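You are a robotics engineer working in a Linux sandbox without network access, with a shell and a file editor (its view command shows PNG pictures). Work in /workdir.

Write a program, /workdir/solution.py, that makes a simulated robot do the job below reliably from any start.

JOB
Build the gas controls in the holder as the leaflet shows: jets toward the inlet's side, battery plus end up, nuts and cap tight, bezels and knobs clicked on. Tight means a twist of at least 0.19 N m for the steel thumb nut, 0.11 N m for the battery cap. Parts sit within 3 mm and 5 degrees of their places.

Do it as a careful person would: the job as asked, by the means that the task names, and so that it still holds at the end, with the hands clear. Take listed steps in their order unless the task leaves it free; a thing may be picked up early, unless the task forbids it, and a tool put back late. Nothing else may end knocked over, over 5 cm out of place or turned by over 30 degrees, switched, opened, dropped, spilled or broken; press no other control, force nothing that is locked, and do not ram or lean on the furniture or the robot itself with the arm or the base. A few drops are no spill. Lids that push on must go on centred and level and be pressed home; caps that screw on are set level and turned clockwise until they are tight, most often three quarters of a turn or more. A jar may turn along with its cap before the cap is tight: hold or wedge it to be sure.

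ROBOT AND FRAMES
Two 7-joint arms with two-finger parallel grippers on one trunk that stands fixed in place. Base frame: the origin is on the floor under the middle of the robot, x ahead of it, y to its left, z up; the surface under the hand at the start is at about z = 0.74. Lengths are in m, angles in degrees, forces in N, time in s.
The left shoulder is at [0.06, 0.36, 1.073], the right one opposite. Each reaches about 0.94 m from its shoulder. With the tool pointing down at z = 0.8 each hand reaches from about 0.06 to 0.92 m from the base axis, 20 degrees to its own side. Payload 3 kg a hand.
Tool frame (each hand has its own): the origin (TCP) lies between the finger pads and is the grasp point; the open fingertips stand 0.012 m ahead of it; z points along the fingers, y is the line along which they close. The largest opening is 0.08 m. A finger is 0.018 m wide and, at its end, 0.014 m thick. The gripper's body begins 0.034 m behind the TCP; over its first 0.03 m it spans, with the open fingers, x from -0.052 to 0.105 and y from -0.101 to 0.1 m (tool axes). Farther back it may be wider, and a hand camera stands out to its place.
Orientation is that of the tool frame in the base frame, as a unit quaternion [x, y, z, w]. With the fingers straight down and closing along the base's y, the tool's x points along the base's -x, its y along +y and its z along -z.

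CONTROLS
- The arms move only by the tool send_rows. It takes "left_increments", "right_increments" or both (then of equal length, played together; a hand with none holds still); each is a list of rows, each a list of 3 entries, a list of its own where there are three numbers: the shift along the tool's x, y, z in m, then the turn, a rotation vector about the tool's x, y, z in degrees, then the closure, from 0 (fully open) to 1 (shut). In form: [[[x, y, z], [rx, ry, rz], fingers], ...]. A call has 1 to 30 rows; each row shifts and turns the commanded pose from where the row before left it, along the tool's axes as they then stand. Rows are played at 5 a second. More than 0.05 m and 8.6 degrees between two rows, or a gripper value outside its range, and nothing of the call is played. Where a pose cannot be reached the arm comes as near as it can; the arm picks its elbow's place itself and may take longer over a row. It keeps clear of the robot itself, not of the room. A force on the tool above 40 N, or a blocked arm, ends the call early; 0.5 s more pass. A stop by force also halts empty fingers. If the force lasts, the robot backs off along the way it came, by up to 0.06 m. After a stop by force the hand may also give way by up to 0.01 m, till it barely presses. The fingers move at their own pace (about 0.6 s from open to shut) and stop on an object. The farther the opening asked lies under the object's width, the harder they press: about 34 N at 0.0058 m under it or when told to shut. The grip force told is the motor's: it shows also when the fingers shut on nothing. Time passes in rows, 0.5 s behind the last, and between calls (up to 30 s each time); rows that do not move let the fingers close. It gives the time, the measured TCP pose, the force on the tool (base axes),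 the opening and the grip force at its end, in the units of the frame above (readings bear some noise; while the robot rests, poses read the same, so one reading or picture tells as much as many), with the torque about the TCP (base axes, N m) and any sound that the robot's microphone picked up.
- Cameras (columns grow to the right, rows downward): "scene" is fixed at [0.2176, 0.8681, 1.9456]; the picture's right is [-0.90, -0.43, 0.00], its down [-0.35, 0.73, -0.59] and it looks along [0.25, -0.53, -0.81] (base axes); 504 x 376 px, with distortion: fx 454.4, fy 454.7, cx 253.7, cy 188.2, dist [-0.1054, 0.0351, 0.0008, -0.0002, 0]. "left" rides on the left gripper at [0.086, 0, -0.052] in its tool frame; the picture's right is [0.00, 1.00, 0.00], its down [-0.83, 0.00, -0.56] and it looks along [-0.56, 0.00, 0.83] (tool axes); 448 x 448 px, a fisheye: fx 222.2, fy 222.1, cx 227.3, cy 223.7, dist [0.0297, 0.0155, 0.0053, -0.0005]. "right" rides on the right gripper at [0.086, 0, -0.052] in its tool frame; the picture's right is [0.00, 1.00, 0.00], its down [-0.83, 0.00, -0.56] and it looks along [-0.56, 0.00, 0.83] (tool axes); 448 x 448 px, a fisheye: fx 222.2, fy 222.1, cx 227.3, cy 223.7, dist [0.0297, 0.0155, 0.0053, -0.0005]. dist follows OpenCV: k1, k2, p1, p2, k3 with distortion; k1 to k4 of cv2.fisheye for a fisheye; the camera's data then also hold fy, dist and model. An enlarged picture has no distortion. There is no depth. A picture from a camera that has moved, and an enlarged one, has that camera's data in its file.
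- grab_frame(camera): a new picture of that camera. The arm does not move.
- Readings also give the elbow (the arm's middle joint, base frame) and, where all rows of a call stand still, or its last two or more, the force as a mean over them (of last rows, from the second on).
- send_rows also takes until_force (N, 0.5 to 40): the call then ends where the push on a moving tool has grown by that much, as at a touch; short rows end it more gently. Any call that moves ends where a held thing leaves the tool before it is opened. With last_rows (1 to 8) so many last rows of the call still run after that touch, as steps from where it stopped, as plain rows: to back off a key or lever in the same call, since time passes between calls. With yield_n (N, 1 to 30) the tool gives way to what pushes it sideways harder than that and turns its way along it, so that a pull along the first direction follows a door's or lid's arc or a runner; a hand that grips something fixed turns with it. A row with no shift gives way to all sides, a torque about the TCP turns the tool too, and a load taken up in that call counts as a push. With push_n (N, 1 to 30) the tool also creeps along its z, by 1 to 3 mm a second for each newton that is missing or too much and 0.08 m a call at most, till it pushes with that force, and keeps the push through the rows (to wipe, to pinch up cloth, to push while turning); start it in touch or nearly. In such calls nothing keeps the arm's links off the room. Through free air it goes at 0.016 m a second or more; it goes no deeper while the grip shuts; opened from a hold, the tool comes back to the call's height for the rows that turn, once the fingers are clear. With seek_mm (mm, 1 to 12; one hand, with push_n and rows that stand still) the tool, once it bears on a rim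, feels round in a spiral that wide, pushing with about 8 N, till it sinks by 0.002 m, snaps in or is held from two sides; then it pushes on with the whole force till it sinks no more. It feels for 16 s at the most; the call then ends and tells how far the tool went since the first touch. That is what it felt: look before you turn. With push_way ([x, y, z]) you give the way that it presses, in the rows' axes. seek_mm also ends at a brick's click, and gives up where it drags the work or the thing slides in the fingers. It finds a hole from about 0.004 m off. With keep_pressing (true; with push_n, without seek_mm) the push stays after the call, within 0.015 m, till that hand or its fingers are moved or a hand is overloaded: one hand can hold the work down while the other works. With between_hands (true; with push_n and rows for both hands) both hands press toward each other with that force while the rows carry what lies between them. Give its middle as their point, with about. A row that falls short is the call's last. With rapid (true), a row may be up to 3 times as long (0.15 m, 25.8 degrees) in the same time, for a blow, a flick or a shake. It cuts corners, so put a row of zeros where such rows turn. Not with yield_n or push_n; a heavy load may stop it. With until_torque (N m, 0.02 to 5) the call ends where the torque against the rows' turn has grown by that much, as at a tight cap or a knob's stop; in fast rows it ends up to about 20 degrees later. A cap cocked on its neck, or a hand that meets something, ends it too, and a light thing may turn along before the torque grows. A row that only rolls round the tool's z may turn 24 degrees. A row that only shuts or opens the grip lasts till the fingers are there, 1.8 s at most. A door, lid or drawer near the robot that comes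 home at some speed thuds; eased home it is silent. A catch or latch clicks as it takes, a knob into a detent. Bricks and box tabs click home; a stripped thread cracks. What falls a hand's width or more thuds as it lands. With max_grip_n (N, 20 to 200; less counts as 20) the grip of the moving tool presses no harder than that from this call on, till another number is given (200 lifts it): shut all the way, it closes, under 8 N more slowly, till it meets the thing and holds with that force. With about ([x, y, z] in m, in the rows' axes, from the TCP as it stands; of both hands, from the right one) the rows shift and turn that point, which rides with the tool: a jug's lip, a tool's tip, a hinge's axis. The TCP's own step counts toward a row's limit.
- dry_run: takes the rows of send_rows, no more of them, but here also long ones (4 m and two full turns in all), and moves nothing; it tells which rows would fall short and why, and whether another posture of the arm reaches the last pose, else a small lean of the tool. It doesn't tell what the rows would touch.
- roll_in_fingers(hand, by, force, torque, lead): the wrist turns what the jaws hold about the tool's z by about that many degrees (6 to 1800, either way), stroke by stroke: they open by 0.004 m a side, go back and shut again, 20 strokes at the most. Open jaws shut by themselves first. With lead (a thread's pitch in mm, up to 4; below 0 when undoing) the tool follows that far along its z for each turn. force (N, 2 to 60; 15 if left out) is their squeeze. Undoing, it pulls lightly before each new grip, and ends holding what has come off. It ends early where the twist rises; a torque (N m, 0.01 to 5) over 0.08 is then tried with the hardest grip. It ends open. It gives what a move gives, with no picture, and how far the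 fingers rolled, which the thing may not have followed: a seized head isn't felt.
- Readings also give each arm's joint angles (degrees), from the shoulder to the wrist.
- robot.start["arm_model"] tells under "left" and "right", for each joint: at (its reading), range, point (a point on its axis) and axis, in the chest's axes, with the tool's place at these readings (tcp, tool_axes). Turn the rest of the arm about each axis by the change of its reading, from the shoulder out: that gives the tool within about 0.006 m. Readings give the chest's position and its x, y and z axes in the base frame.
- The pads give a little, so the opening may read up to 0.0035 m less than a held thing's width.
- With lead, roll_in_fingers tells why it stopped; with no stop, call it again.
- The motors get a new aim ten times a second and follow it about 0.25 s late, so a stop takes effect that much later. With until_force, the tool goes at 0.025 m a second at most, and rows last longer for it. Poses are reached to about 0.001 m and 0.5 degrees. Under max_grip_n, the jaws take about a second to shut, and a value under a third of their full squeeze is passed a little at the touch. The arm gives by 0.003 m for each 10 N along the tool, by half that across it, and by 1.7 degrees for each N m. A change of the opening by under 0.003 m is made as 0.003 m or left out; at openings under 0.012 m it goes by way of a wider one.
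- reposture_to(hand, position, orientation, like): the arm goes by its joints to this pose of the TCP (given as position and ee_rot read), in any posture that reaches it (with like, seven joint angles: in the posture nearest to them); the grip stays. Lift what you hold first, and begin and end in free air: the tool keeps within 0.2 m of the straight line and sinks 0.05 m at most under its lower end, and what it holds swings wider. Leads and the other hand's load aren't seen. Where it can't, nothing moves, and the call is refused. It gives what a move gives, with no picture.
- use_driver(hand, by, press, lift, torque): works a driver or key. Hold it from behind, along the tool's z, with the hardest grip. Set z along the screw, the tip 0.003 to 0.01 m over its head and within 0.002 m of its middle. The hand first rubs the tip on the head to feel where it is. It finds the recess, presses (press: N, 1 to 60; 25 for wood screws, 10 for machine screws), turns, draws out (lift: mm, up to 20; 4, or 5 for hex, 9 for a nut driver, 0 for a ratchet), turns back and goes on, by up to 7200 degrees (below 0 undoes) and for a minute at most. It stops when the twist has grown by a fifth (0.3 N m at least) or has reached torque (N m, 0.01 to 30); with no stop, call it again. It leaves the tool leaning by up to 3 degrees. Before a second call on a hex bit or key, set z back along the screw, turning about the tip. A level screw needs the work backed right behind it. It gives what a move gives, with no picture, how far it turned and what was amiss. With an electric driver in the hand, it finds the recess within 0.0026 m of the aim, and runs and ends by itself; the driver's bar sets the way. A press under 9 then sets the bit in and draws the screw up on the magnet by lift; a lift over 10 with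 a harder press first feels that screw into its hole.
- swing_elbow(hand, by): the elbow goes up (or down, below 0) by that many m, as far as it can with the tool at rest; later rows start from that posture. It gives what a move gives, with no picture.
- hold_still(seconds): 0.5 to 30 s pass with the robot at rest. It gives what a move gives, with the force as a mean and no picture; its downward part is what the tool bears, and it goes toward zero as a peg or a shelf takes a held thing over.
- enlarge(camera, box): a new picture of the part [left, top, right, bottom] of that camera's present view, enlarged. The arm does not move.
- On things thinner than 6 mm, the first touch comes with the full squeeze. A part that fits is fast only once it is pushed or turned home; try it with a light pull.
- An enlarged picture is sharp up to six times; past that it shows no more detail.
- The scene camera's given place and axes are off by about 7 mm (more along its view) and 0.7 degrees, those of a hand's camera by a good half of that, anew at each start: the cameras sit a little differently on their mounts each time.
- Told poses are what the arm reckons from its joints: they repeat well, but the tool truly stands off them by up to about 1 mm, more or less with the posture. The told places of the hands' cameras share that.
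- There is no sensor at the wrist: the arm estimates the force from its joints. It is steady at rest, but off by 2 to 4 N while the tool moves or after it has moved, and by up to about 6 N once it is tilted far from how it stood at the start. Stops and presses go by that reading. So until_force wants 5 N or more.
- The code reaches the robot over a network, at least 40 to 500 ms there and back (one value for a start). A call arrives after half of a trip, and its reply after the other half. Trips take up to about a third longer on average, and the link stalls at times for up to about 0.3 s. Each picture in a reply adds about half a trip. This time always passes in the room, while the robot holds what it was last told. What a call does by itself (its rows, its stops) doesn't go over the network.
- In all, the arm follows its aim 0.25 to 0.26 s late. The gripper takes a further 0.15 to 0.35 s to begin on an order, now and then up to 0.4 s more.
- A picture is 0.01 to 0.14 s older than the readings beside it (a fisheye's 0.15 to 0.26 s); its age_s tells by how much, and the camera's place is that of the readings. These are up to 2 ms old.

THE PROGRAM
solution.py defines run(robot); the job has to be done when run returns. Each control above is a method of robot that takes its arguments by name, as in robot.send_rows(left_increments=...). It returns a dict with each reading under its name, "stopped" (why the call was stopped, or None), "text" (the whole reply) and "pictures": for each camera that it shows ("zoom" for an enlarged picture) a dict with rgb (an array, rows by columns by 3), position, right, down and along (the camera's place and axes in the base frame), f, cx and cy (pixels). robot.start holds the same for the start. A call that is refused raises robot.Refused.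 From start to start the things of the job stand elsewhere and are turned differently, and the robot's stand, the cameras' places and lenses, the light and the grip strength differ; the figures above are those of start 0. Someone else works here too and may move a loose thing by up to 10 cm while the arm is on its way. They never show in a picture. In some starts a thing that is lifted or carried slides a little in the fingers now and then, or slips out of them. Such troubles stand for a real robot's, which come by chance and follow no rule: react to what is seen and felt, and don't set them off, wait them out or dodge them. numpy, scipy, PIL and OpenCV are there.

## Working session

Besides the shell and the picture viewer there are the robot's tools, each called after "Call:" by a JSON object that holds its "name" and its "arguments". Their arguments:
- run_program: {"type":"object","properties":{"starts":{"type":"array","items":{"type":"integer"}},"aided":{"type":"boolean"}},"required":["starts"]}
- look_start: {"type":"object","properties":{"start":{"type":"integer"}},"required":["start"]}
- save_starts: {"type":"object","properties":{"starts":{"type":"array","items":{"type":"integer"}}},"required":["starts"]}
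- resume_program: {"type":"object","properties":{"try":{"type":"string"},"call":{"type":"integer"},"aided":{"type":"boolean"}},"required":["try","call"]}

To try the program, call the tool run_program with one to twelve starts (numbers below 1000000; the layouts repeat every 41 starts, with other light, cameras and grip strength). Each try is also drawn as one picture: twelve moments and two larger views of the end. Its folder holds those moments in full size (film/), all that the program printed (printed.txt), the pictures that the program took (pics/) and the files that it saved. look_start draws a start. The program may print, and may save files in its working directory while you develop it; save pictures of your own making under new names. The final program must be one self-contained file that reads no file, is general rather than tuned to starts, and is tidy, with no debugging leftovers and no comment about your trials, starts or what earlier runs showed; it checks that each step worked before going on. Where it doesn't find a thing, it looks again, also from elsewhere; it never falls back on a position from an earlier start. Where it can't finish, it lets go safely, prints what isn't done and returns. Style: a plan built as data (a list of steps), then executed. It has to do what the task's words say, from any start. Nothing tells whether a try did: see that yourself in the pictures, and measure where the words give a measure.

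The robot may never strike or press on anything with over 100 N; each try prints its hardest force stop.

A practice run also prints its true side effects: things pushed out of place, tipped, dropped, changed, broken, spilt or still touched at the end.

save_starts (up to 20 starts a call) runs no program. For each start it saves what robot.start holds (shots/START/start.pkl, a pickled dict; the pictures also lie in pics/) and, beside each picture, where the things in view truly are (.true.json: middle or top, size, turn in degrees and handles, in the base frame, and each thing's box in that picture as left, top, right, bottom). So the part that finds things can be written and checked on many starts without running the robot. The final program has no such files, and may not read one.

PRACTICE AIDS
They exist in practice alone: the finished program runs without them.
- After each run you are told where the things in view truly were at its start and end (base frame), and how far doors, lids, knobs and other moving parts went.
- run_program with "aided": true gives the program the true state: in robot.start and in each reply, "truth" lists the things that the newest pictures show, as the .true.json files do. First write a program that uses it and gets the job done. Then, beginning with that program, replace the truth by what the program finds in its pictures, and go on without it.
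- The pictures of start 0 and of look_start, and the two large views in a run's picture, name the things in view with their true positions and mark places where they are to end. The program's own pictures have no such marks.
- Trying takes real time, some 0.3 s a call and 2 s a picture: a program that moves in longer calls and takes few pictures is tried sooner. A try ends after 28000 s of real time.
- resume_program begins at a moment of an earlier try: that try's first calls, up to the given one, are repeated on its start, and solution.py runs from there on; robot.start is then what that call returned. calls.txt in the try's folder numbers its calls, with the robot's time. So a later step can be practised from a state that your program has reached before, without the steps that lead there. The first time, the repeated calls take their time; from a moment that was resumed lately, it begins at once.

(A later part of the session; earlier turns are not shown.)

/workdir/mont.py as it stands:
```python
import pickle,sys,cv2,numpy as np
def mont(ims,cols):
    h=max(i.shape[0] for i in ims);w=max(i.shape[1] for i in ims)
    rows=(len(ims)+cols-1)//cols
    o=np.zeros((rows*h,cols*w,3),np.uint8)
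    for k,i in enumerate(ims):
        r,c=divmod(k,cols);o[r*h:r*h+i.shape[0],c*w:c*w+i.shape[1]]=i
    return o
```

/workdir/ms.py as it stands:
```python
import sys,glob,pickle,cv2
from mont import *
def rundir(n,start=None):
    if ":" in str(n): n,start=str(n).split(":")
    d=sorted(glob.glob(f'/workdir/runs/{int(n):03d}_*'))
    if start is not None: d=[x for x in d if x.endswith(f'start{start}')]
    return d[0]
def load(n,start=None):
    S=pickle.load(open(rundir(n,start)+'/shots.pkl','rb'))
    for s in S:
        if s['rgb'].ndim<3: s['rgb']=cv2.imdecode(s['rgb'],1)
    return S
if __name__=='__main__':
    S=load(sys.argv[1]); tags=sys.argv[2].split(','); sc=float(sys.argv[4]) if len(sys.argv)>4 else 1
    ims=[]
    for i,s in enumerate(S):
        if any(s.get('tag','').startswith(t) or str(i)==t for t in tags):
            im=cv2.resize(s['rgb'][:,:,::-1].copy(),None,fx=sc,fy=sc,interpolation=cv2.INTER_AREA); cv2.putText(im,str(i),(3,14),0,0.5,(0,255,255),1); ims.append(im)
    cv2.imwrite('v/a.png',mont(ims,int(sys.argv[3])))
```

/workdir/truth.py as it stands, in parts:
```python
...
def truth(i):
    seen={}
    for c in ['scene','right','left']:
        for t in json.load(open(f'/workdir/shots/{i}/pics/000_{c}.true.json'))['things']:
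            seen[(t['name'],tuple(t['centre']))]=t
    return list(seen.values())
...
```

```bash
cd /workdir && cat dv.py dev/sv.py dev/idt.py dev/ide.py dev/fake.py dev/collect.py dev/lg.py om.py py
```

```text
"""dev helpers: load src modules into one namespace"""
import glob,pickle,sys,os
for _f in sorted(glob.glob('/workdir/src/*.py')):
    exec(compile(open(_f).read(),_f,'exec'),globals())
from mont import mont
from ms import load
from truth import truth,start
np.set_printoptions(suppress=True,linewidth=160,precision=4)
def overlay(view,items,scale=2,crop=None):
    im=cv2.resize(view.rgb[:,:,::-1].copy(),None,fx=scale,fy=scale,interpolation=cv2.INTER_CUBIC)
    for k,(shape,at) in enumerate(items):
        p,t=view.outline(shape,at)
        if not len(p): continue
        for u in (view.project(p)+0.5)*scale-0.5:
            cv2.circle(im,(int(round(u[0]*16)),int(round(u[1]*16))),12,[(0,255,0),(255,0,255),(255,255,0),(0,0,255)][k%4],-1,cv2.LINE_AA,4)
    if crop is not None:
        shape,at=items[0]; u=(view.project(apply(at,shape.middle))+0.5)*scale
        im=cv2.getRectSubPix(im,(crop,crop),tuple(map(float,u)))
    return im
def label(im,s):
    cv2.putText(im,str(s),(3,14),0,0.5,(0,255,255),1); return im
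exec(open('/workdir/dev/rec.py').read())
LOGS={}
def logview(run,n,mounts=None):
    """the View of enlarge call n of a run"""
    if run not in LOGS:
        st=pickle.load(open(f'/workdir/runs/{run}/states.pkl','rb')); LOGS[run]=(pickle.load(open(f'/workdir/runs/{run}/log.pkl','rb')),st[min(st)])
    log,st=LOGS[run]; name,k,r=log[n]; assert name=='enlarge',(n,name)
    h=k['camera']; a=st['arms'][HANDS.index(h)]
    v=View(Rec.unpack(r)['pictures']['zoom'],a['mount'],a['grey']); v.hand=h; v.n=n
    g=[x[2][h+'_finger_gap'] for x in log[:n] if h+'_finger_gap' in x[2]][-1]; v.blockers=gripper(v.tool,g); return v
def logviews(run,a,b):
    logview(run,5); return [logview(run,n) for n in range(a,b+1) if n<len(LOGS[run][0]) and LOGS[run][0][n][0]=='enlarge']
def logthings(run,n):
    st=pickle.load(open(f'/workdir/runs/{run}/states.pkl','rb'))[n]; return [Thing(KINDS[k],at,l) for k,at,l in st['things']]
from dv import *
STARTS=[1,5,6,10,12,16,18,22,24,26,27,28]
def data(s):
    run=f'019_start{s}'; LOGS.clear(); large,scan=pickle.load(open(f'runs/{run}/scan.pkl','rb'))
    return run,large,scan,logthings(run,large[1])
def ortho(views,items,px=0.0018):
    xs,ys=np.meshgrid(np.arange(1.1,0.28,-px),np.arange(0.72,-0.66,-px),indexing='ij'); P=np.stack([xs,ys,np.full(xs.shape,TABLE+0.014)],-1)
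    out=np.zeros(xs.shape+(3,)); best=np.full(xs.shape,1e9)
    for v in views:
        uv=v.project(P); d=np.abs(uv-224).max(-1)+np.where((uv[...,1]>330)&(np.abs(uv[...,0]-224)>110),60,0); ok=(np.abs(uv-224).max(-1)<223)&(d<best)
        out[ok]=sample(v.rgb,uv)[ok]; best[ok]=d[ok]
    im=out[...,::-1].astype(np.uint8).copy()
    for t in items:
        p=apply(t.at,t.shape.points); p=p[p[:,2]<TABLE+0.025]
        for x,y,z in p[::2]: cv2.circle(im,(int((0.72-y)/px),int((1.1-x)/px)),0,(0,255,0),-1)
    return im
from dev.sv import *
import time
part=int(sys.argv[1])
for s in STARTS[part::2]:
    run,large,scan,T=data(s); views=logviews(run,large[0]+1,large[1]); T=T[:1]; t0=time.time(); msg=''
    for kind,(level,near,reach,turns) in LARGE_THINGS.items():
        m=find_flat(kind,level*MM,T[0].at@near,reach,turns,views,T); H=inverse(T[0].at)@m.thing.at
        msg+=f'{kind.name[:5]} {(H[:2,3]*1000).round()} {heading(H[:3,0]):.0f} s{m.support:.2f} l{m.likeness:.2f}| '
        if m.good: m.thing.loose=bool(kind.grips); T.append(m.thing)
    print(s,'%.0fs'%(time.time()-t0),msg,flush=True); res=[]
    for centre,nw,spots in scan:
        for spot,ns in spots:
            if len(ns)<3: continue
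            vs=[logview(run,n) for n in ns]; t0=time.time(); m=identify(spot,SMALL_PARTS,vs[:2],T)
            if m:
                m3=judge(m.thing.kind,m.thing.at,vs,T,(1,0.6,0.35)); per=[judge(m3.thing.kind,m3.thing.at,[v],T,(0.35,),()) for v in vs] if m.thing.kind is not KNOB or 1 else []
                res.append((spot,ns,m.thing.kind.name,m.thing.at,m.support,m.likeness,m.length,m3.thing.at,m3.support,m3.likeness,[(p.support,p.likeness,p.length) for p in per],time.time()-t0))
            else: res.append((spot,ns,None))
    pickle.dump(([(t.kind.name,t.at,t.loose) for t in T],res),open(f'/tmp/id{s}.pkl','wb'))
from dev.sv import *
NM={'gas valve':'valve','white spacer':'spacer','teal battery':'battery','black bezel':'bezel','small silver knob':'knob','steel thumb nut':'nut'}
for s in STARTS:
    if not os.path.exists(f'/tmp/id{s}.pkl') or s in(12,22): continue
    T,res=pickle.load(open(f'/tmp/id{s}.pkl','rb')); tr=[t for t in truth(s) if t['name'] in NM]; found={}; caps=[]; bad=[]
    for r in res:
        if r[2] is None: continue
        spot,ns,k,at,su,li,le,at3,su3,li3,per,tm=r; th=Thing(KINDS[k],at3)
        d=[np.linalg.norm(th.middle-t['centre'])+(NM[t['name']]!=k)+abs((th.tilt if k!='spacer' else min(th.tilt,180-th.tilt))-(t['tilt'] if k!='spacer' else min(t['tilt'],180-t['tilt'])))/2500 for t in tr]; i=int(np.argmin(d))
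        desc=f'{k} n{ns[0]} t{th.tilt:.0f} s{su:.2f} l{li:.2f} s3 {su3:.2f} l3 {li3:.2f} per {[round(p[0],2) for p in per]} len {le:.0f}'
        if d[i]<0.009: found.setdefault(i,[]).append((su3,li3,min(p[0] for p in per),d[i],desc))
        elif k=='cap' and su3>0.4: caps.append(desc)
        elif su3>0.3 and li3>0.5:
            near=min(tr,key=lambda t:np.linalg.norm(th.middle-t['centre'])); bad.append(desc+f" near {NM[near['name']]} t{near['tilt']} {np.linalg.norm(th.middle-near['centre'])*1000:.0f}mm")
    print('##',s,len(res),'spots; caps',[c[4:22] for c in caps],'maxerr %.1f'%max(max(v)[3]*1000 for v in found.values()))
    for i,t in enumerate(tr):
        if i not in found: print('  MISS',t['name'],t['centre'],t['tilt'],'spot %.0f mm'%(1000*min(np.linalg.norm(r[0][:2]-t['centre'][:2]) for r in res)))
        elif max(found[i])[0]<0.42 or max(found[i])[1]<0.7: print('  weak',max(found[i])[4])
    for b in bad: print('  FALSE',b)
from dv import *
class Fake:
    """kinematic stand-in for offline planning tests"""
    Refused=RuntimeError
    def __init__(s,n):
        s.start=start(n); s.T={h:View(s.start['pictures'][h]).told@inverse(CAMERA) for h in HANDS}; s.K={h:Kinematics(s.start,h) for h in HANDS}; s.gap={h:0.08 for h in HANDS}; s.rows=0
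    def send_rows(s,**k):
        r={'stopped':None,'text':''}
        for h in HANDS:
            for d,w,c in k.get(h+'_increments',[]):
                assert np.linalg.norm(d)<=0.05 and np.linalg.norm(w)<=8.6,(d,w)
                s.T[h]=s.T[h]@nudge([*d,*np.radians(w)]); s.gap[h]=0.08*(1-c); s.rows+=1
            r[h+'_position']=s.T[h][:3,3]; r[h+'_ee_rot']=Rotation.from_matrix(s.T[h][:3,:3]).as_quat(); r[h+'_finger_gap']=s.gap[h]
            r[h+'_joint angles']=np.degrees(s.K[h].solve([s.T[h]])[0][0])
        return r

def run(robot):
    robot = Rec(robot); b = Builder(robot); DEV['rec'] = robot; data = []
    out = sys.stdout; sys.stdout = open('full.txt', 'w', buffering=1)
    try:
        b.find_holder()
        for arm in b.arms: b.calibrate(arm)
        n0 = robot.n; b.find_large_things(list(LARGE_THINGS)); large = (n0, robot.n); robot.mark(b)
        for centre in b.patches():
            arm = b.nearest_arm(centre); stops = vantages(arm, centre, 0.34, b.things)
            b.travel(arm, next(stops)); wide = arm.look(centre, 0.2); nw = robot.n
            spots = [(s, []) for s in unexplained(wide, b.things, b.holder.at, 0.014) if np.abs(s - centre).max() < 0.17][:8]
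            for k in range(3 * bool(spots)):
                if k: b.travel(arm, next(stops))
                for s, ns in spots: arm.look(s, 0.062); ns.append(robot.n)
            data.append((centre, nw, spots))
    except Exception: traceback.print_exc(file=sys.stdout); traceback.print_exc(limit=-2, file=out)
    sys.stdout = out; robot.save(scan=(large, data))
import pickle,sys,numpy as np
np.set_printoptions(suppress=True,linewidth=200,precision=4)
log=pickle.load(open(f'/workdir/runs/{sys.argv[1]}/log.pkl','rb')); a,b=int(sys.argv[2]),int(sys.argv[3])
for i,(n,k,r) in enumerate(log):
    if a<=i<=b and n not in('enlarge','start'):
        h=k.get('hand') or ('left' if 'left_increments' in k else 'right')
        o={x:v for x,v in k.items() if 'increments' not in x and x!='hand'}
        print(i,'%.1f'%r['t'],n,h[0],len(k.get(h+'_increments',[])),o,np.array(r[h+'_position']),'F',np.array(r[h+'_wrist_force']).round(1),'g',r[h+'_finger_gap'],*([np.array(r[h+'_joint angles']).round().astype(int)] if 'q' in sys.argv[4:] else []),r['stopped'] or '', r['text'] if 't' in sys.argv[4:] else '')
import sys,glob,cv2
from mont import *
d=glob.glob(f'runs/{int(sys.argv[1].split(":")[0]):03d}_start{sys.argv[1].split(":")[1] if ":" in sys.argv[1] else "*"}')[0]; a,b=int(sys.argv[2]),int(sys.argv[3]); cols=int(sys.argv[4]) if len(sys.argv)>4 else 4
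pat=sys.argv[5] if len(sys.argv)>5 else ''
f=[x for x in sorted(glob.glob(d+f'/o_*_{pat}*.jpg')) if a<=int(x.split('/')[-1].split('_')[1])<=b]
ims=[]
for x in f:
    im=cv2.imread(x); cv2.putText(im,x.split('/')[-1][2:-4],(3,14),0,0.5,(0,255,255),1); ims.append(im)
print(len(f)); im=mont(ims,cols)
if im.shape[1]>1800: im=cv2.resize(im,None,fx=1800/im.shape[1],fy=1800/im.shape[1],interpolation=cv2.INTER_AREA)
cv2.imwrite('v/a.png',im)
#!/bin/bash
cd /workdir; export PYTHONPATH=/workdir:$PYTHONPATH OMP_NUM_THREADS=1 OPENBLAS_NUM_THREADS=1; exec python3 "$@"
```

View /workdir/start0/pics/000_scene.png

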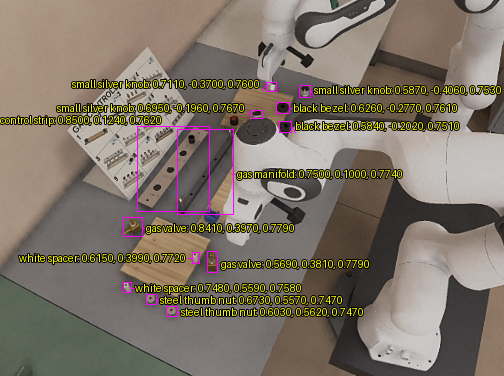

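```bash
cd /workdir && cat truth.py; ./py dev/ide.py 2>&1 | cut -c1-200 | head -70; ls runs/018_start26 | head -20
```

```text
import json,pickle,numpy as np
def truth(i):
    seen={}
    for c in ['scene','right','left']:
        for t in json.load(open(f'/workdir/shots/{i}/pics/000_{c}.true.json'))['things']:
            seen[(t['name'],tuple(t['centre']))]=t
    return list(seen.values())
def start(i): return pickle.load(open(f'/workdir/shots/{i}/start.pkl','rb'))
## 1 23 spots; caps ['n134 t29 s0.65 l1.'] maxerr 2.5
  FALSE spacer n148 t85 s0.56 l1.00 s3 0.54 l3 1.00 per [0.51, 0.49, 0.54] len 126 near bezel t0 83mm
## 5 28 spots; caps ['n154 t179 s0.59 l1'] maxerr 2.5
  weak bezel n127 t18 s0.49 l1.00 s3 0.37 l3 0.99 per [0.27, 0.45, 0.39] len 806
  FALSE nut n138 t179 s0.59 l0.90 s3 0.58 l3 0.71 per [0.55, 0.61, 0.56] len 150 near knob t0 92mm
  FALSE nut n139 t179 s0.59 l0.91 s3 0.56 l3 0.73 per [0.53, 0.6, 0.56] len 152 near knob t0 92mm
## 6 25 spots; caps ['n156 t2 s0.47 l0.9'] maxerr 3.5
  weak battery n126 t0 s0.53 l0.72 s3 0.37 l3 0.69 per [0.5, 0.59, 0.05] len 416
  weak bezel n174 t1 s0.54 l0.88 s3 0.41 l3 0.85 per [0.53, 0.55, 0.15] len 765
  weak knob n139 t1 s0.48 l0.94 s3 0.39 l3 0.94 per [0.51, 0.39, 0.27] len 1083
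  weak bezel n124 t5 s0.39 l0.89 s3 0.30 l3 0.84 per [0.47, 0.29, 0.12] len 815
  weak bezel n175 t2 s0.45 l1.00 s3 0.35 l3 0.99 per [0.51, 0.39, 0.15] len 812
  weak knob n140 t26 s0.43 l0.94 s3 0.35 l3 0.91 per [0.58, 0.31, 0.18] len 989
  FALSE valve n82 t0 s0.47 l0.89 s3 0.47 l3 0.87 per [0.48, 0.45, 0.47] len 1029 near valve t0 25mm
  FALSE cap n97 t98 s0.31 l1.00 s3 0.34 l3 1.00 per [0.33, 0.24, 0.38] len 259 near valve t90 91mm
  FALSE spacer n142 t97 s0.39 l1.00 s3 0.37 l3 1.00 per [0.2, 0.68, 0.23] len 68 near knob t0 74mm
  FALSE nut n157 t138 s0.75 l0.67 s3 0.32 l3 1.00 per [0.44, 0.26, 0.25] len 49 near knob t0 60mm
## 10 21 spots; caps ['n159 t0 s0.71 l1.0'] maxerr 2.1
  MISS gas valve [0.628, 0.515, 0.779] 0 spot 115 mm
  MISS white spacer [0.588, 0.491, 0.747] 90 spot 155 mm
  MISS black bezel [0.628, -0.181, 0.761] 17 spot 84 mm
## 16 23 spots; caps ['n165 t1 s0.65 l0.9'] maxerr 1.4
## 18 26 spots; caps ['n134 t0 s0.70 l0.9', 'n151 t1 s0.68 l0.9', 'n154 t1 s0.69 l0.9'] maxerr 2.5
## 24 23 spots; caps ['n103 t0 s0.68 l0.9', 'n160 t1 s0.67 l0.9'] maxerr 1.8
  MISS white spacer [0.725, 0.136, 0.758] 0 spot 40 mm
  MISS white spacer [0.548, 0.406, 0.758] 0 spot 64 mm
  FALSE nut n123 t178 s0.59 l0.91 s3 0.56 l3 0.94 per [0.6, 0.53, 0.55] len 152 near bezel t20 72mm
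  FALSE nut n139 t177 s0.58 l0.67 s3 0.56 l3 0.73 per [0.51, 0.61, 0.55] len 146 near bezel t20 71mm
  FALSE nut n141 t177 s0.58 l0.87 s3 0.57 l3 0.82 per [0.55, 0.6, 0.56] len 146 near bezel t20 71mm
## 26 24 spots; caps ['n109 t2 s0.45 l0.9'] maxerr 5.4
  MISS gas valve [0.625, 0.479, 0.779] 0 spot 163 mm
  weak valve n108 t2 s0.44 l0.96 s3 0.35 l3 0.95 per [0.46, 0.35, 0.24] len 1240
  MISS white spacer [0.541, 0.35, 0.758] 0 spot 25 mm
  weak battery n111 t2 s0.56 l0.72 s3 0.37 l3 0.75 per [0.32, 0.53, 0.24] len 320
  weak bezel n128 t1 s0.44 l0.99 s3 0.36 l3 0.99 per [0.41, 0.43, 0.25] len 816
  weak knob n110 t1 s0.46 l0.91 s3 0.38 l3 0.92 per [0.4, 0.54, 0.19] len 956
  weak bezel n146 t4 s0.36 l0.98 s3 0.35 l3 0.98 per [0.42, 0.23, 0.37] len 778
  weak knob n143 t34 s0.50 l0.96 s3 0.38 l3 0.94 per [0.55, 0.39, 0.23] len 963
  weak bezel n168 t5 s0.34 l0.99 s3 0.32 l3 0.99 per [0.49, 0.19, 0.26] len 805
  FALSE spacer n76 t91 s0.61 l0.83 s3 0.38 l3 0.91 per [0.43, 0.58, 0.14] len 91 near nut t0 114mm
  FALSE nut n147 t175 s0.40 l0.77 s3 0.32 l3 0.77 per [0.35, 0.36, 0.25] len 148 near bezel t0 61mm
## 27 21 spots; caps ['n131 t0 s0.68 l0.9'] maxerr 2.6
  FALSE spacer n72 t93 s0.36 l1.00 s3 0.45 l3 1.00 per [0.52, 0.35, 0.55] len 165 near valve t0 95mm
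  FALSE nut n117 t177 s0.56 l0.93 s3 0.51 l3 0.96 per [0.57, 0.6, 0.36] len 115 near knob t0 103mm
  FALSE nut n133 t177 s0.50 l0.84 s3 0.47 l3 0.82 per [0.56, 0.34, 0.51] len 147 near knob t0 103mm
## 28 22 spots; caps ['n133 t1 s0.59 l0.9'] maxerr 2.1
  FALSE nut n138 t177 s0.57 l0.77 s3 0.49 l3 0.71 per [0.59, 0.54, 0.34] len 147 near knob t29 57mm
calls.txt
film
film.png
full.txt
log.pkl
o_0370_a0.jpg
o_0370_a1.jpg
o_0374_m0.jpg
o_0374_m1.jpg
o_0383_l0.jpg
o_0397_m0.jpg
o_0397_m1.jpg
o_0401_a0.jpg
o_0401_a1.jpg
o_0405_m0.jpg
o_0405_m1.jpg
o_0414_l0.jpg
o_0428_m0.jpg
o_0428_m1.jpg
o_0432_m0.jpg
```

```bash
cd /workdir && cut -c1-330 runs/017_start26/full.txt | grep -v "^MARK" | sed -n 1,75p
```

```text
== 363 fit spacer 2 left cost 0.7 from [0.501 0.362 0.758] tilt 0 hold [ 0.  0. 25.] slant 0 yaw -0 lean 0 -> [ 0.587 -0.174  0.812] yaw -90 lean 0
367 aim [-0.88  1.22  0.42] mm [0. 0. 0.] deg sup 0.67
371 measure spacer [0.5006 0.3615 0.7585] tilt 0.4 sup 0.81 like 0.89 [-0.36 -0.57  0.46] mm [-0.29 -0.28 -0.05] deg
375 grasp left err [-0.25 -0.    0.19] mm [-0.   -0.23  0.06] deg
380 load gap 14.6 sup 0.68 d [-2.05  0.21  1.32] [ 0.01  1.18 -2.3 ]
384 entry at [ 0.2   0.26 48.86] F [-1.   0.2  0.4] T [ 0.05 -0.24  0.04] gap 0.0146 []
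386 p7 at [ 0.7  -2.04 -0.94] F [-1.1  1.8  0.3] T [-0.12 -0.23 -0.08] gap 0.0145 ['stop 6 (left hand): forc']
392 measure spacer [ 0.5872 -0.1737  0.8056] tilt 0.0 sup 0.82 like 0.95 [ 0.19 -0.58  0.19] mm [-0.01  0.04 -0.02] deg
392 placed spacer 2 [ 0.21 -0.57  0.15] mm [-0.    0.   -0.02] deg
== 392 fit strip right cost 3.2 from [ 0.777 -0.013  0.762] tilt 0 hold [114.   0.  34.] slant 0 yaw -3 lean 0 -> [ 0.588 -0.128  0.839] yaw -0 lean 0
404 aim [-1.79 -1.8  -0.69] mm [-0.    0.    0.26] deg sup 0.48
408 measure strip [ 0.7769 -0.0135  0.764 ] tilt 0.5 sup 0.62 like 0.97 [0.28 0.51 2.31] mm [ 0.43  0.23 -0.02] deg
412 grasp right err [0.03 0.35 0.06] mm [ 0.11 -0.12 -0.2 ] deg
418 load gap 22.3 sup 0.63 d [-0.32  0.55  0.97] [0.24 0.11 0.06]
422 load gap 22.3 sup 0.73 d [ 0.15 -0.09  0.27] [ 0.02  0.08 -0.08]
426 entry at [-0.25 -0.17 13.86] F [ 0.6  0.2 -0.9] T [-0.28  0.23  0.07] gap 0.0223 []
427 p7 at [ 0.05 -0.37  1.46] F [1.  0.2 0.6] T [-0.22  0.26 -0.06] gap 0.0223 ['stop 11 (right hand): fo']
433 measure strip [ 0.5865 -0.0116  0.8278] tilt 0.3 sup 0.69 like 0.99 [-0.15 -0.19  1.31] mm [ 0.28  0.02 -0.04] deg
433 placed strip [-0.15 -0.26  1.3 ] mm [-0.   -0.   -0.05] deg
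== 433 fit nut 1 right cost 3.4 from [0.378 0.028 0.748] tilt 4 hold [ 0.   0.  17.5] slant 0 yaw 29 lean 4 -> [0.587 0.148 0.842] yaw 90 lean 0
439 aim [-0.48  0.18 -0.67] mm [0. 0. 0.] deg sup 0.39
443 measure nut [0.3784 0.0275 0.7476] tilt 4.1 sup 0.65 like 0.96 [-0.68 -0.1  -0.68] mm [ 1.19  2.6  -0.42] deg
447 grasp right err [-0.6   0.41 -0.02] mm [-0.23 -0.36 -0.22] deg
452 load gap 24.2 sup 0.81 d [ 0.33  0.69 -1.07] [-0.96  4.05 36.01]
456 entry at [ 0.49  0.09 11.7 ] F [2.4 0.  2.6] T [-0.01  0.38  0.07] gap 0.0242 []
457 p7 at [ 0.59 -0.31 11.4 ] F [ 3.  -0.1  2.9] T [-0.01  0.47  0.01] gap 0.0242 ['stop 4 (right hand): for']
458 seek at [-0.31  0.99  8.3 ] F [-2.2 -1.5  2.7] T [0.21 0.26 0.04] gap 0.0238 ['the right tool went sinc', 'stop 5 (right hand): it ']
460 p10 at [-0.01  0.89  8.3 ] F [-0.6 -1.1  1.2] T [0.07 0.24 0.2 ] gap 0.0238 ['stop 7 (right hand): for']
461 roll at [ 3.19 -3.11  6.6 ] F [ 1.1 -0.2  1. ] T [ 0.08  0.32 -0.09] gap 0.0379 ['fingers rolled: 720.0', 'strokes: 5']
463 roll at [ 2.55 -2.62  4.  ] F [ 0.6 -0.2  1.9] T [0.02 0.25 0.05] gap 0.0379 ['fingers rolled: 720.0', 'strokes: 5']
465 roll at [ 2.73 -3.14  1.28] F [ 2.  -0.2  1.6] T [0.06 0.14 0.06] gap 0.038 ['fingers rolled: 720.0', 'strokes: 5']
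467 roll at [ 1.6  -2.27  1.17] F [0.8 0.5 1.9] T [ 0.08  0.12 -0.07] gap 0.0378 ['fingers rolled: 651.0', 'strokes: 6', 'stopped: the twist at the wrist rose to the torque asked for']
474 measure nut [0.5866 0.148  0.8336] tilt 0.9 sup 0.67 like 0.96 [0.49 0.63 1.99] mm [-0.79 -0.52  0.07] deg
474 placed nut 1 [ 0.86 -0.35  1.98] mm [ -0.    -0.   -89.93] deg
== 474 fit nut 2 left cost 3.4 from [0.85  0.303 0.761] tilt 1 hold [ 0.   0.  17.5] slant 0 yaw -19 lean 1 -> [ 0.587 -0.171  0.842] yaw -90 lean 0
479 aim [2.2  1.44 1.03] mm [0. 0. 0.] deg sup 0.64
483 measure nut [0.8498 0.3036 0.7623] tilt 1.0 sup 0.77 like 0.98 [ 0.44 -0.51  1.62] mm [-1.   -1.   -0.24] deg
487 grasp left err [-0.11  0.65  0.33] mm [ 0.09 -0.13  0.1 ] deg
492 load gap 23.8 sup 0.77 d [-0.1   0.33  0.1 ] [-0.67  0.58 -7.13]
496 entry at [-0.26 -0.42 10.89] F [-2.2  0.4 -0.9] T [-0.03 -0.29 -0.04] gap 0.0238 []
497 p7 at [-0.16 -0.02  7.39] F [-2.3  1.7  0.6] T [-0.12 -0.23 -0.06] gap 0.0238 ['stop 4 (left hand): forc']
498 roll at [-0.56 -0.52  4.99] F [-1.   0.6 -1.4] T [-0.06 -0.19  0.03] gap 0.0378 ['fingers rolled: 720.0', 'strokes: 6']
500 roll at [-0.97 -0.23  3.09] F [-2.6 -0.5 -0.9] T [ 0.04 -0.42 -0.01] gap 0.0378 ['fingers rolled: 720.0', 'strokes: 6']
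502 roll at [-0.35 -0.57  0.76] F [-1.6  0.6  0.1] T [-0.14 -0.19 -0.01] gap 0.0378 ['fingers rolled: 720.0', 'strokes: 6']
504 roll at [-0.79 -0.66  0.45] F [-2.6  0.9 -0.2] T [-0.12 -0.3   0.07] gap 0.0379 ['fingers rolled: 11.0', 'strokes: 2', 'stopped: the twist at the wrist rose to the torque asked for']
511 measure nut [ 0.5879 -0.1729  0.8335] tilt 0.5 sup 0.73 like 0.97 [0.56 0.48 0.95] mm [ 0.21 -0.49  0.35] deg
511 placed nut 2 [-0.41 -0.43  0.93] mm [   0.      0.   -179.66] deg
== 511 fit battery left cost 3.4 from [ 0.391 -0.213  0.765] tilt 0 hold [ 0.  0. 42.] slant 0 yaw -60 lean 0 -> [ 0.586 -0.126  0.849] yaw -90 lean 0
515 aim [ 0.95  0.71 -1.26] mm [0. 0. 0.] deg sup 0.74
519 measure battery [ 0.3933 -0.2146  0.7651] tilt 0.4 sup 0.79 like 0.81 [ 1.95 -1.74  0.41] mm [-0.2  -0.31 -0.38] deg
523 grasp left err [ 0.35 -0.79  0.41] mm [ 0.1  -0.06  0.18] deg
528 load gap 13.3 sup 0.74 d [-0.09  0.27 -0.64] [-0.11 -1.52 -2.15]
532 entry at [-0.05  0.08 44.15] F [-1.8 -1.2  0.4] T [ 0.17 -0.2   0.08] gap 0.0133 []
533 p7 at [ 0.55 -0.02 14.45] F [-2.1  0.4 -0.1] T [-0.06 -0.31 -0.03] gap 0.0133 ['stop 24 (left hand): for']
534 seek at [-1.55 -0.22 14.45] F [ 2.6 -2.6  4.3] T [-0.01 -0.31 -0.09] gap 0.0133 ['the left tool went since']
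536 p10 at [-1.75  0.68 14.75] F [ 1.  -1.6 -0.7] T [-0.01 -0.21 -0.03] gap 0.0133 ['stop 6 (left hand): forc']
battery: it does not go in
546 measure battery [ 0.3923 -0.214   0.7655] tilt 0.3 sup 0.79 like 0.81 [0.13 0.21 0.32] mm [-0.26  0.04 -0.02] deg
== 546 fit battery left cost 3.4 from [ 0.392 -0.214  0.766] tilt 0 hold [ 0.  0. 42.] slant 0 yaw -61 lean 0 -> [ 0.587 -0.127  0.848] yaw -90 lean 0
550 aim [0.08 0.32 0.39] mm [0. 0. 0.] deg sup 0.74
554 measure battery [ 0.3923 -0.214   0.7655] tilt 0.1 sup 0.79 like 0.81 [-0.07  0.01 -0.03] mm [ 0.12  0.06 -0.  ] deg
558 grasp left err [0.62 0.11 0.72] mm [ 0.07  0.35 -0.03] deg
563 load gap 13.3 sup 0.75 d [ 0.02  0.1  -0.04] [ 0.06 -1.76  4.39]
567 entry at [-0.61 -0.44 44.09] F [-2.2  0.2  0.3] T [-0.01 -0.23 -0.03] gap 0.0133 []
568 p7 at [-0.21 -0.34 14.09] F [-0.7 -0.2  0.7] T [ 0.04 -0.13 -0.01] gap 0.0133 ['stop 24 (left hand): for']
569 seek at [-0.31  0.76 14.49] F [0.9 3.2 6.1] T [-0.01 -0.1   0.1 ] gap 0.0133 ['the left tool went since']
571 p10 at [-0.71  0.36 14.59] F [-1.4  1.1 -2.1] T [-0.02 -0.31  0.2 ] gap 0.0133 ['stop 6 (left hand): forc']
battery: it does not go in
581 measure battery [ 0.3912 -0.2152  0.7654] tilt 0.4 sup 0.79 like 0.81 [ 0.5  -0.11  0.22] mm [-0.3  -0.21 -0.44] deg
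== 581 fit battery left cost 3.4 from [ 0.391 -0.215  0.765] tilt 0 hold [ 0.  0. 42.] slant 0 yaw -61 lean 0 -> [ 0.587 -0.127  0.849] yaw -90 lean 0
585 aim [-0.56 -0.04 -0.18] mm [0. 0. 0.] deg sup 0.76
589 measure battery [ 0.3911 -0.215   0.765 ] tilt 0.3 sup 0.83 like 0.81 [-0.19  0.27 -0.39] mm [ 0.14  0.28 -0.5 ] deg
593 grasp left err [-0.01 -0.05 -0.14] mm [ 0.12  0.2  -0.01] deg
598 load gap 13.3 sup 0.74 d [-0.09  0.26 -0.1 ] [-0.   -1.34 -0.36]
602 entry at [ 0.24 -0.3  44.2 ] F [-1.4  0.   0. ] T [ 0.03 -0.24  0.08] gap 0.0133 []
```

```bash
cd /workdir && grep MARK runs/017_start26/full.txt | tr '\n' ' '; cut -c1-260 runs/018_start26/full.txt | tail -14; cat > /tmp/t.py <<'E'
from dv import *
from collections import defaultdict
d=defaultdict(list)
for s in range(30):
    for t in truth(s): d[t['name']].append((round(t.get('tilt',0)),round(t['centre'][2]*1000)))
from collections import Counter
for k,v in d.items(): print(k,sorted(Counter(v).items()))
print(truth(1)[3])
E
./py /tmp/t.py
```

```text
MARK 363 t 0 MARK 392 t 49 MARK 433 t 113 MARK 474 t 432 MARK 511 t 677 MARK 609 t 980 MARK 640 t 1083 MARK 679 t 1193 MARK 752 t 1392 MARK 752 t 1437 MARK 752 t 1481 MARK 752 t 1525 MARK 752 t 1564 MARK 447 t 149
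== 447 fit knob 3 right cost 0.5 from [0.379 0.178 0.754] tilt 0 hold [ 0.  0. 18.] slant 0 yaw 61 lean 0 -> [ 0.588 -0.069  0.852] yaw 15 lean 0
451 aim [-1.72 -0.71  0.41] mm [0. 0. 0.] deg sup 0.46
455 measure knob [0.3781 0.1784 0.754 ] tilt 0.6 sup 0.53 like 0.96 [-0.7   0.02 -0.19] mm [ 0.46  0.33 -1.19] deg
459 grasp right err [0.38 0.28 0.21] mm [ 0.02 -0.26 -0.06] deg
464 load gap 36.6 sup 0.71 d [ 0.    0.53 -0.18] [0.06 0.11 1.96]
468 entry at [-0.55  0.48 16.8 ] F [ 1.3 -0.4  3.6] T [ 0.15  0.28 -0.03] gap 0.0366 []
469 p7 at [-0.15  0.28  3.5 ] F [ 1.4 -0.3  1.8] T [ 0.02  0.09 -0.09] gap 0.0366 ['stop 14 (right hand): fo']
470 p12 at [0.15 0.48 3.5 ] F [ 2.5 -0.4  3.2] T [0.1  0.25 0.11] gap 0.0366 ["stop 8 (right hand): force's line, as far along as the tool got"]
471 p20 at [0.15 0.18 2.4 ] F [1.6 0.2 3.1] T [-0.11  0.24  0.04] gap 0.0366 ['heard: snap', "stop 12 (right hand): force's line, as far along as the tool got"]
472 p30 at [0.35 0.98 0.1 ] F [ 2.6 -0.4 -0.2] T [0.16 0.1  0.01] gap 0.0366 ["stop 18 (right hand): force's line, as far along as the tool got"]
478 measure knob [ 0.5872 -0.0672  0.8503] tilt 0.3 sup 0.51 like 0.97 [-0.46 -0.07  2.72] mm [ 0.31 -0.02  2.65] deg
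478 placed knob 3 [-0.42 -0.13  2.65] mm [ 0.   -0.    3.08] deg
MARK 478 t 221
gas manifold [((0, 774), 30)]
control strip [((0, 762), 30)]
gas valve [((0, 779), 55), ((0, 791), 5), ((0, 793), 12), ((4, 791), 1), ((41, 771), 4), ((90, 752), 10), ((90, 766), 3)]
white spacer [((0, 758), 39), ((0, 770), 5), ((0, 772), 8), ((90, 747), 7), ((90, 759), 1)]
teal battery [((0, 765), 30)]
black bezel [((0, 747), 42), ((0, 759), 5), ((0, 761), 19), ((14, 750), 1), ((16, 750), 4), ((17, 761), 1), ((19, 751), 3), ((20, 751), 5), ((21, 751), 6), ((31, 754), 1), ((33, 755), 1), ((37, 756), 2)]
small silver knob [((0, 753), 39), ((0, 765), 9), ((0, 767), 23), ((23, 760), 1), ((24, 760), 2), ((25, 760), 3), ((27, 760), 1), ((28, 760), 1), ((29, 761), 3), ((33, 761), 1), ((34, 762), 1), ((35, 762), 1), ((36, 762), 1), ((90, 759), 2), ((180, 753), 2)]
steel thumb nut [((0, 747), 38), ((0, 759), 7), ((0, 761), 7), ((39, 750), 1), ((50, 752), 1), ((90, 752), 6)]
{'name': 'gas valve', 'centre': [0.863, 0.336, 0.779], 'size': [0.024, 0.053, 0.077], 'yaw': -54.0, 'tilt': 0, 'foot_top_z': [0.74, 0.817], 'box': [245, 296, 262, 327]}
```

```bash
cd /workdir && cut -c1-250 runs/017_start26/full.txt | grep -v "^MARK" | sed -n '76,125p' | grep -v "aim\|grasp"; cat > /tmp/t.py <<'E'
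import pickle
log=pickle.load(open('/workdir/runs/017_start26/log.pkl','rb'))
seen=set()
for i,(n,k,r) in enumerate(log):
    if 'seek_mm' in k or n=='roll_in_fingers' and i in(467,) or 'snap' in r.get('text',''):
        print(i,'%.0f s'%(r['t']-log[i-1][2]['t']),{a:b for a,b in r.items() if not a.startswith(('left','right','chest','pictures','text','t'))})
print(log[458][2]['text'][-600:])
E
./py /tmp/t.py | cut -c1-420
```

```text
603 p7 at [ 0.44 -0.3  13.8 ] F [-1.5  0.5  0.3] T [-0.01 -0.14  0.17] gap 0.0133 ['stop 25 (left hand): for']
609 measure battery [ 0.5879 -0.1265  0.8348] tilt 0.5 sup 0.84 like 0.65 [ 0.87 -0.2   3.24] mm [-0.11 -0.51  0.02] deg
609 placed battery [0.31 0.34 3.24] mm [ 0.   -0.   60.02] deg
== 609 fit cap right cost 1.8 from [ 0.499 -0.233  0.752] tilt 1 hold [ 0.   0.  17.5] slant 0 yaw 14 lean 1 -> [ 0.587 -0.126  0.848] yaw 90 lean 0
618 measure cap [ 0.4994 -0.2332  0.7532] tilt 0.7 sup 0.59 like 0.98 [ 0.82 -0.43  1.55] mm [-1.12 -0.2  -2.55] deg
627 load gap 29.3 sup 0.63 d [-0.82  0.52  0.09] [-0.04  0.16  1.85]
631 entry at [ 0.54 -0.44 21.48] F [ 1.7 -0.2  1.8] T [ 0.07 -0.05 -0.12] gap 0.0293 []
632 p7 at [ 0.24 -0.24 14.38] F [ 0.9 -0.2  4. ] T [ 0.03  0.04 -0.13] gap 0.0293 ['stop 8 (right hand): for']
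633 roll at [ 0.64 -0.74 10.38] F [ 0.8 -1.   1.8] T [ 0.18  0.3  -0.06] gap 0.0454 ['fingers rolled: 677.0', 'strokes: 6', 'stopped: the twist at the wrist rose to the torque asked for']
640 measure cap [ 0.5861 -0.1252  0.8554] tilt 0.4 sup 0.52 like 0.99 [ 0.09  0.24 11.26] mm [-0.31 -0.29 -1.48] deg
640 placed cap [-0.09 -0.33 11.25] mm [  0.    -0.   163.52] deg
== 640 fit bezel 1 right cost 4.7 from [ 0.592 -0.512  0.747] tilt 0 hold [ 0.   0.  16.5] slant 0 yaw -22 lean 0 -> [0.587 0.094 0.836] yaw 90 lean 0
649 measure bezel [ 0.594  -0.5118  0.7468] tilt 1.1 sup 0.48 like 1.00 [-1.78  1.66 -0.04] mm [ 0.71 -1.02  0.65] deg
658 load gap 46.6 sup 0.70 d [ 0.01  0.58 -0.24] [-0.    0.26  0.57]
662 entry at [-0.04  0.31  7.75] F [ 0.7 -0.9  2.1] T [ 0.1   0.18 -0.03] gap 0.0466 []
663 p7 at [0.26 0.71 6.45] F [ 3.3 -0.3  5.8] T [ 0.24  0.22 -0.09] gap 0.0466 []
664 seek at [0.36 0.11 2.65] F [ 0.  -2.7  3.1] T [ 0.18  0.08 -0.06] gap 0.0458 ['the right tool went sinc', 'stop 5 (right hand): it ']
666 p10 at [0.56 0.11 2.75] F [ 0.2 -1.3  2.1] T [ 0.18  0.25 -0.02] gap 0.0458 []
670 touch at [ 0.56 -0.17  3.85] F [1.9 0.1 3.9] T [-0.06  0.15 -0.08] gap 0.0199 ['stop 15 (right hand): fo']
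671 p12 at [0.76 0.13 3.85] F [ 0.8 -0.7  4.4] T [ 0.01  0.14 -0.09] gap 0.0199 ["stop 8 (right hand): force's line, as far along as the tool got"]
672 p20 at [ 0.46 -0.07  2.75] F [ 0.8 -0.3  4.3] T [ 0.06  0.14 -0.21] gap 0.0199 ['heard: snap', "stop 12 (right hand): force's line, as far along as the tool got"]
673 p30 at [ 0.36 -0.17  2.65] F [ 0.  -1.4  4.4] T [ 0.15  0.17 -0.1 ] gap 0.0199 ["stop 16 (right hand): force's line, as far along as the tool got"]
679 measure bezel [0.5863 0.0943 0.828 ] tilt 1.7 sup 0.41 like 0.93 [0.04 0.36 1.18] mm [ 1.66 -0.49 -1.68] deg
679 placed bezel 1 [-0.03 -0.    1.47] mm [ 0.   -0.   73.29] deg
== 679 fit bezel 2 right cost 4.9 from [ 0.695 -0.248  0.76 ] tilt 3 hold [ 0.   0.  16.5] slant 0 yaw 2 lean 3 -> [0.586 0.014 0.836] yaw 90 lean 0
687 measure bezel [ 0.6957 -0.2476  0.7618] tilt 0.5 sup 0.47 like 0.95 [-0.77 -0.21  1.39] mm [-2.85  0.52  2.79] deg
696 load gap 46.6 sup 0.60 d [0.02 0.57 0.03] [-0.    0.25  4.3 ]
700 entry at [0.08 0.21 7.91] F [ 0.7 -0.8  3. ] T [ 0.11  0.23 -0.12] gap 0.0466 []
701 p7 at [0.38 0.01 6.71] F [ 1.  -1.   3.2] T [ 0.17  0.18 -0.01] gap 0.0466 ['stop 3 (right hand): for']
702 seek at [-0.82 -1.79  3.31] F [3.8 1.4 2.5] T [-0.12  0.27 -0.08] gap 0.0458 ['the right tool went sinc', 'stop 5 (right hand): it ']
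704 p10 at [-0.92 -2.59  5.51] F [ 0.4 -0.7  4.2] T [ 0.14  0.12 -0.05] gap 0.0458 []
bezel 2: it does not go in
714 measure bezel [ 0.6956 -0.2472  0.7611] tilt 0.3 sup 0.41 like 0.96 [-0.09 -0.36 -0.41] mm [ 0.37  0.22 -2.46] deg
== 714 fit bezel 2 right cost 4.6 from [ 0.696 -0.247  0.761] tilt 0 hold [ 0.   0.  16.5] slant 0 yaw 3 lean 0 -> [0.587 0.014 0.836] yaw 90 lean 0
722 measure bezel [ 0.6956 -0.247   0.7608] tilt 0.5 sup 0.44 like 0.94 [-0.14 -0.11 -0.27] mm [ 0.37  0.3  -0.38] deg
731 load gap 45.8 sup 0.66 d [-0.08  0.57 -0.73] [-0.    0.15  0.34]
735 entry at [-0.26  0.21  7.9 ] F [ 0.9 -0.1  4.4] T [ 0.    0.26 -0.1 ] gap 0.0458 []
736 p7 at [0.04 0.31 6.1 ] F [-0.6 -0.2  8.1] T [ 0.03  0.16 -0.11] gap 0.0458 []
737 seek at [0.74 0.61 2.8 ] F [ 1.3 -3.   2.7] T [ 0.3   0.28 -0.08] gap 0.0458 ['the right tool went sinc', 'stop 5 (right hand): it ']
739 p10 at [0.74 0.61 3.5 ] F [ 1.8 -2.3  2. ] T [ 0.12  0.33 -0.12] gap 0.0458 []
743 touch at [0.24 0.92 3.66] F [ 2.8 -0.7  2.8] T [0.12 0.36 0.1 ] gap 0.0199 ['stop 15 (right hand): fo']
744 p12 at [0.74 0.82 3.76] F [ 2.1 -1.4  2.7] T [0.24 0.26 0.  ] gap 0.0199 ["stop 8 (right hand): force's line, as far along as the tool got"]
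458 8 s {'stopped': 'stopped in row 5 (right hand): it sank and bears again, or is held from two sides; the commanded pose is now the measured one', 'stopped in row 5 (right hand)': 'it sank and bears again, or is held from two sides; the commanded pose is now the measured one'}Traceback (most recent call last):
  File "/tmp/t.py", line 6, in <module>
    print(i,'%.0f s'%(r['t']-log[i-1][2]['t']),{a:b for a,b in r.items() if not a.startswith(('left','right','chest','pictures','text','t'))})
                             ~~~~~~~~~~~^^^^^
KeyError: 't'
```

```bash
cd /workdir && cat > /tmp/t.py <<'E'
import pickle
log=pickle.load(open('/workdir/runs/017_start26/log.pkl','rb'))
for i,(n,k,r) in enumerate(log):
    if i in(458,467,534,664,672):
        print(i,{a:b for a,b in r.items() if not a.startswith(('left','right','chest','pictures','text','stopped in'))})
        if i!=672: print('   ',[l for l in r['text'].split('\n') if 'since' in l])
print(log[468][2].keys())
print([(i,r['t']) for i,(n,k,r) in enumerate(log) if 't' in r and (i%60==0 or 458<=i<=470)])
E
./py /tmp/t.py | cut -c1-420
```

```text
458 {'stopped': 'stopped in row 5 (right hand): it sank and bears again, or is held from two sides; the commanded pose is now the measured one', 't': 990.6, 'the right tool went since the first touch': [-0.0009, 0.0013, -0.0029]}
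    ['the right tool went since the first touch: [-0.0009, 0.0013, -0.0029]']
467 {'stopped': 'the twist at the wrist rose to the torque asked for', 't': 1204.8, 'fingers rolled': 651.0, 'strokes': 6}
    []
534 {'stopped': None, 't': 1508.2, 'the left tool went since the first touch': [-0.0021, -0.0004, 0.0002]}
    ['the left tool went since the first touch: [-0.0021, -0.0004, 0.0002]']
664 {'stopped': 'stopped in row 5 (right hand): it sank and bears again, or is held from two sides; the commanded pose is now the measured one', 't': 1858.8, 'the right tool went since the first touch': [0.0002, -0.0004, -0.0039]}
    ['the right tool went since the first touch: [0.0002, -0.0004, -0.0039]']
672 {'stopped': "stopped in row 12 (right hand): the force on the tool changed by as much as was asked; the commanded pose now lies on the row's line, as far along as the tool got", 't': 1876.6, 'heard': 'snap'}
dict_keys(['stopped', 'text', '3.31 times; it has an f, cx and cy of its own', 'pictures'])
[(0, 0.0), (360, 794.6), (458, 990.6), (459, 991.8), (460, 994.1), (461, 1035.7), (463, 1086.8), (465, 1137.9), (467, 1204.8), (469, 1207.1), (470, 1209.3), (480, 1238.5), (540, 1524.4), (600, 1664.5), (660, 1842.1)]
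```

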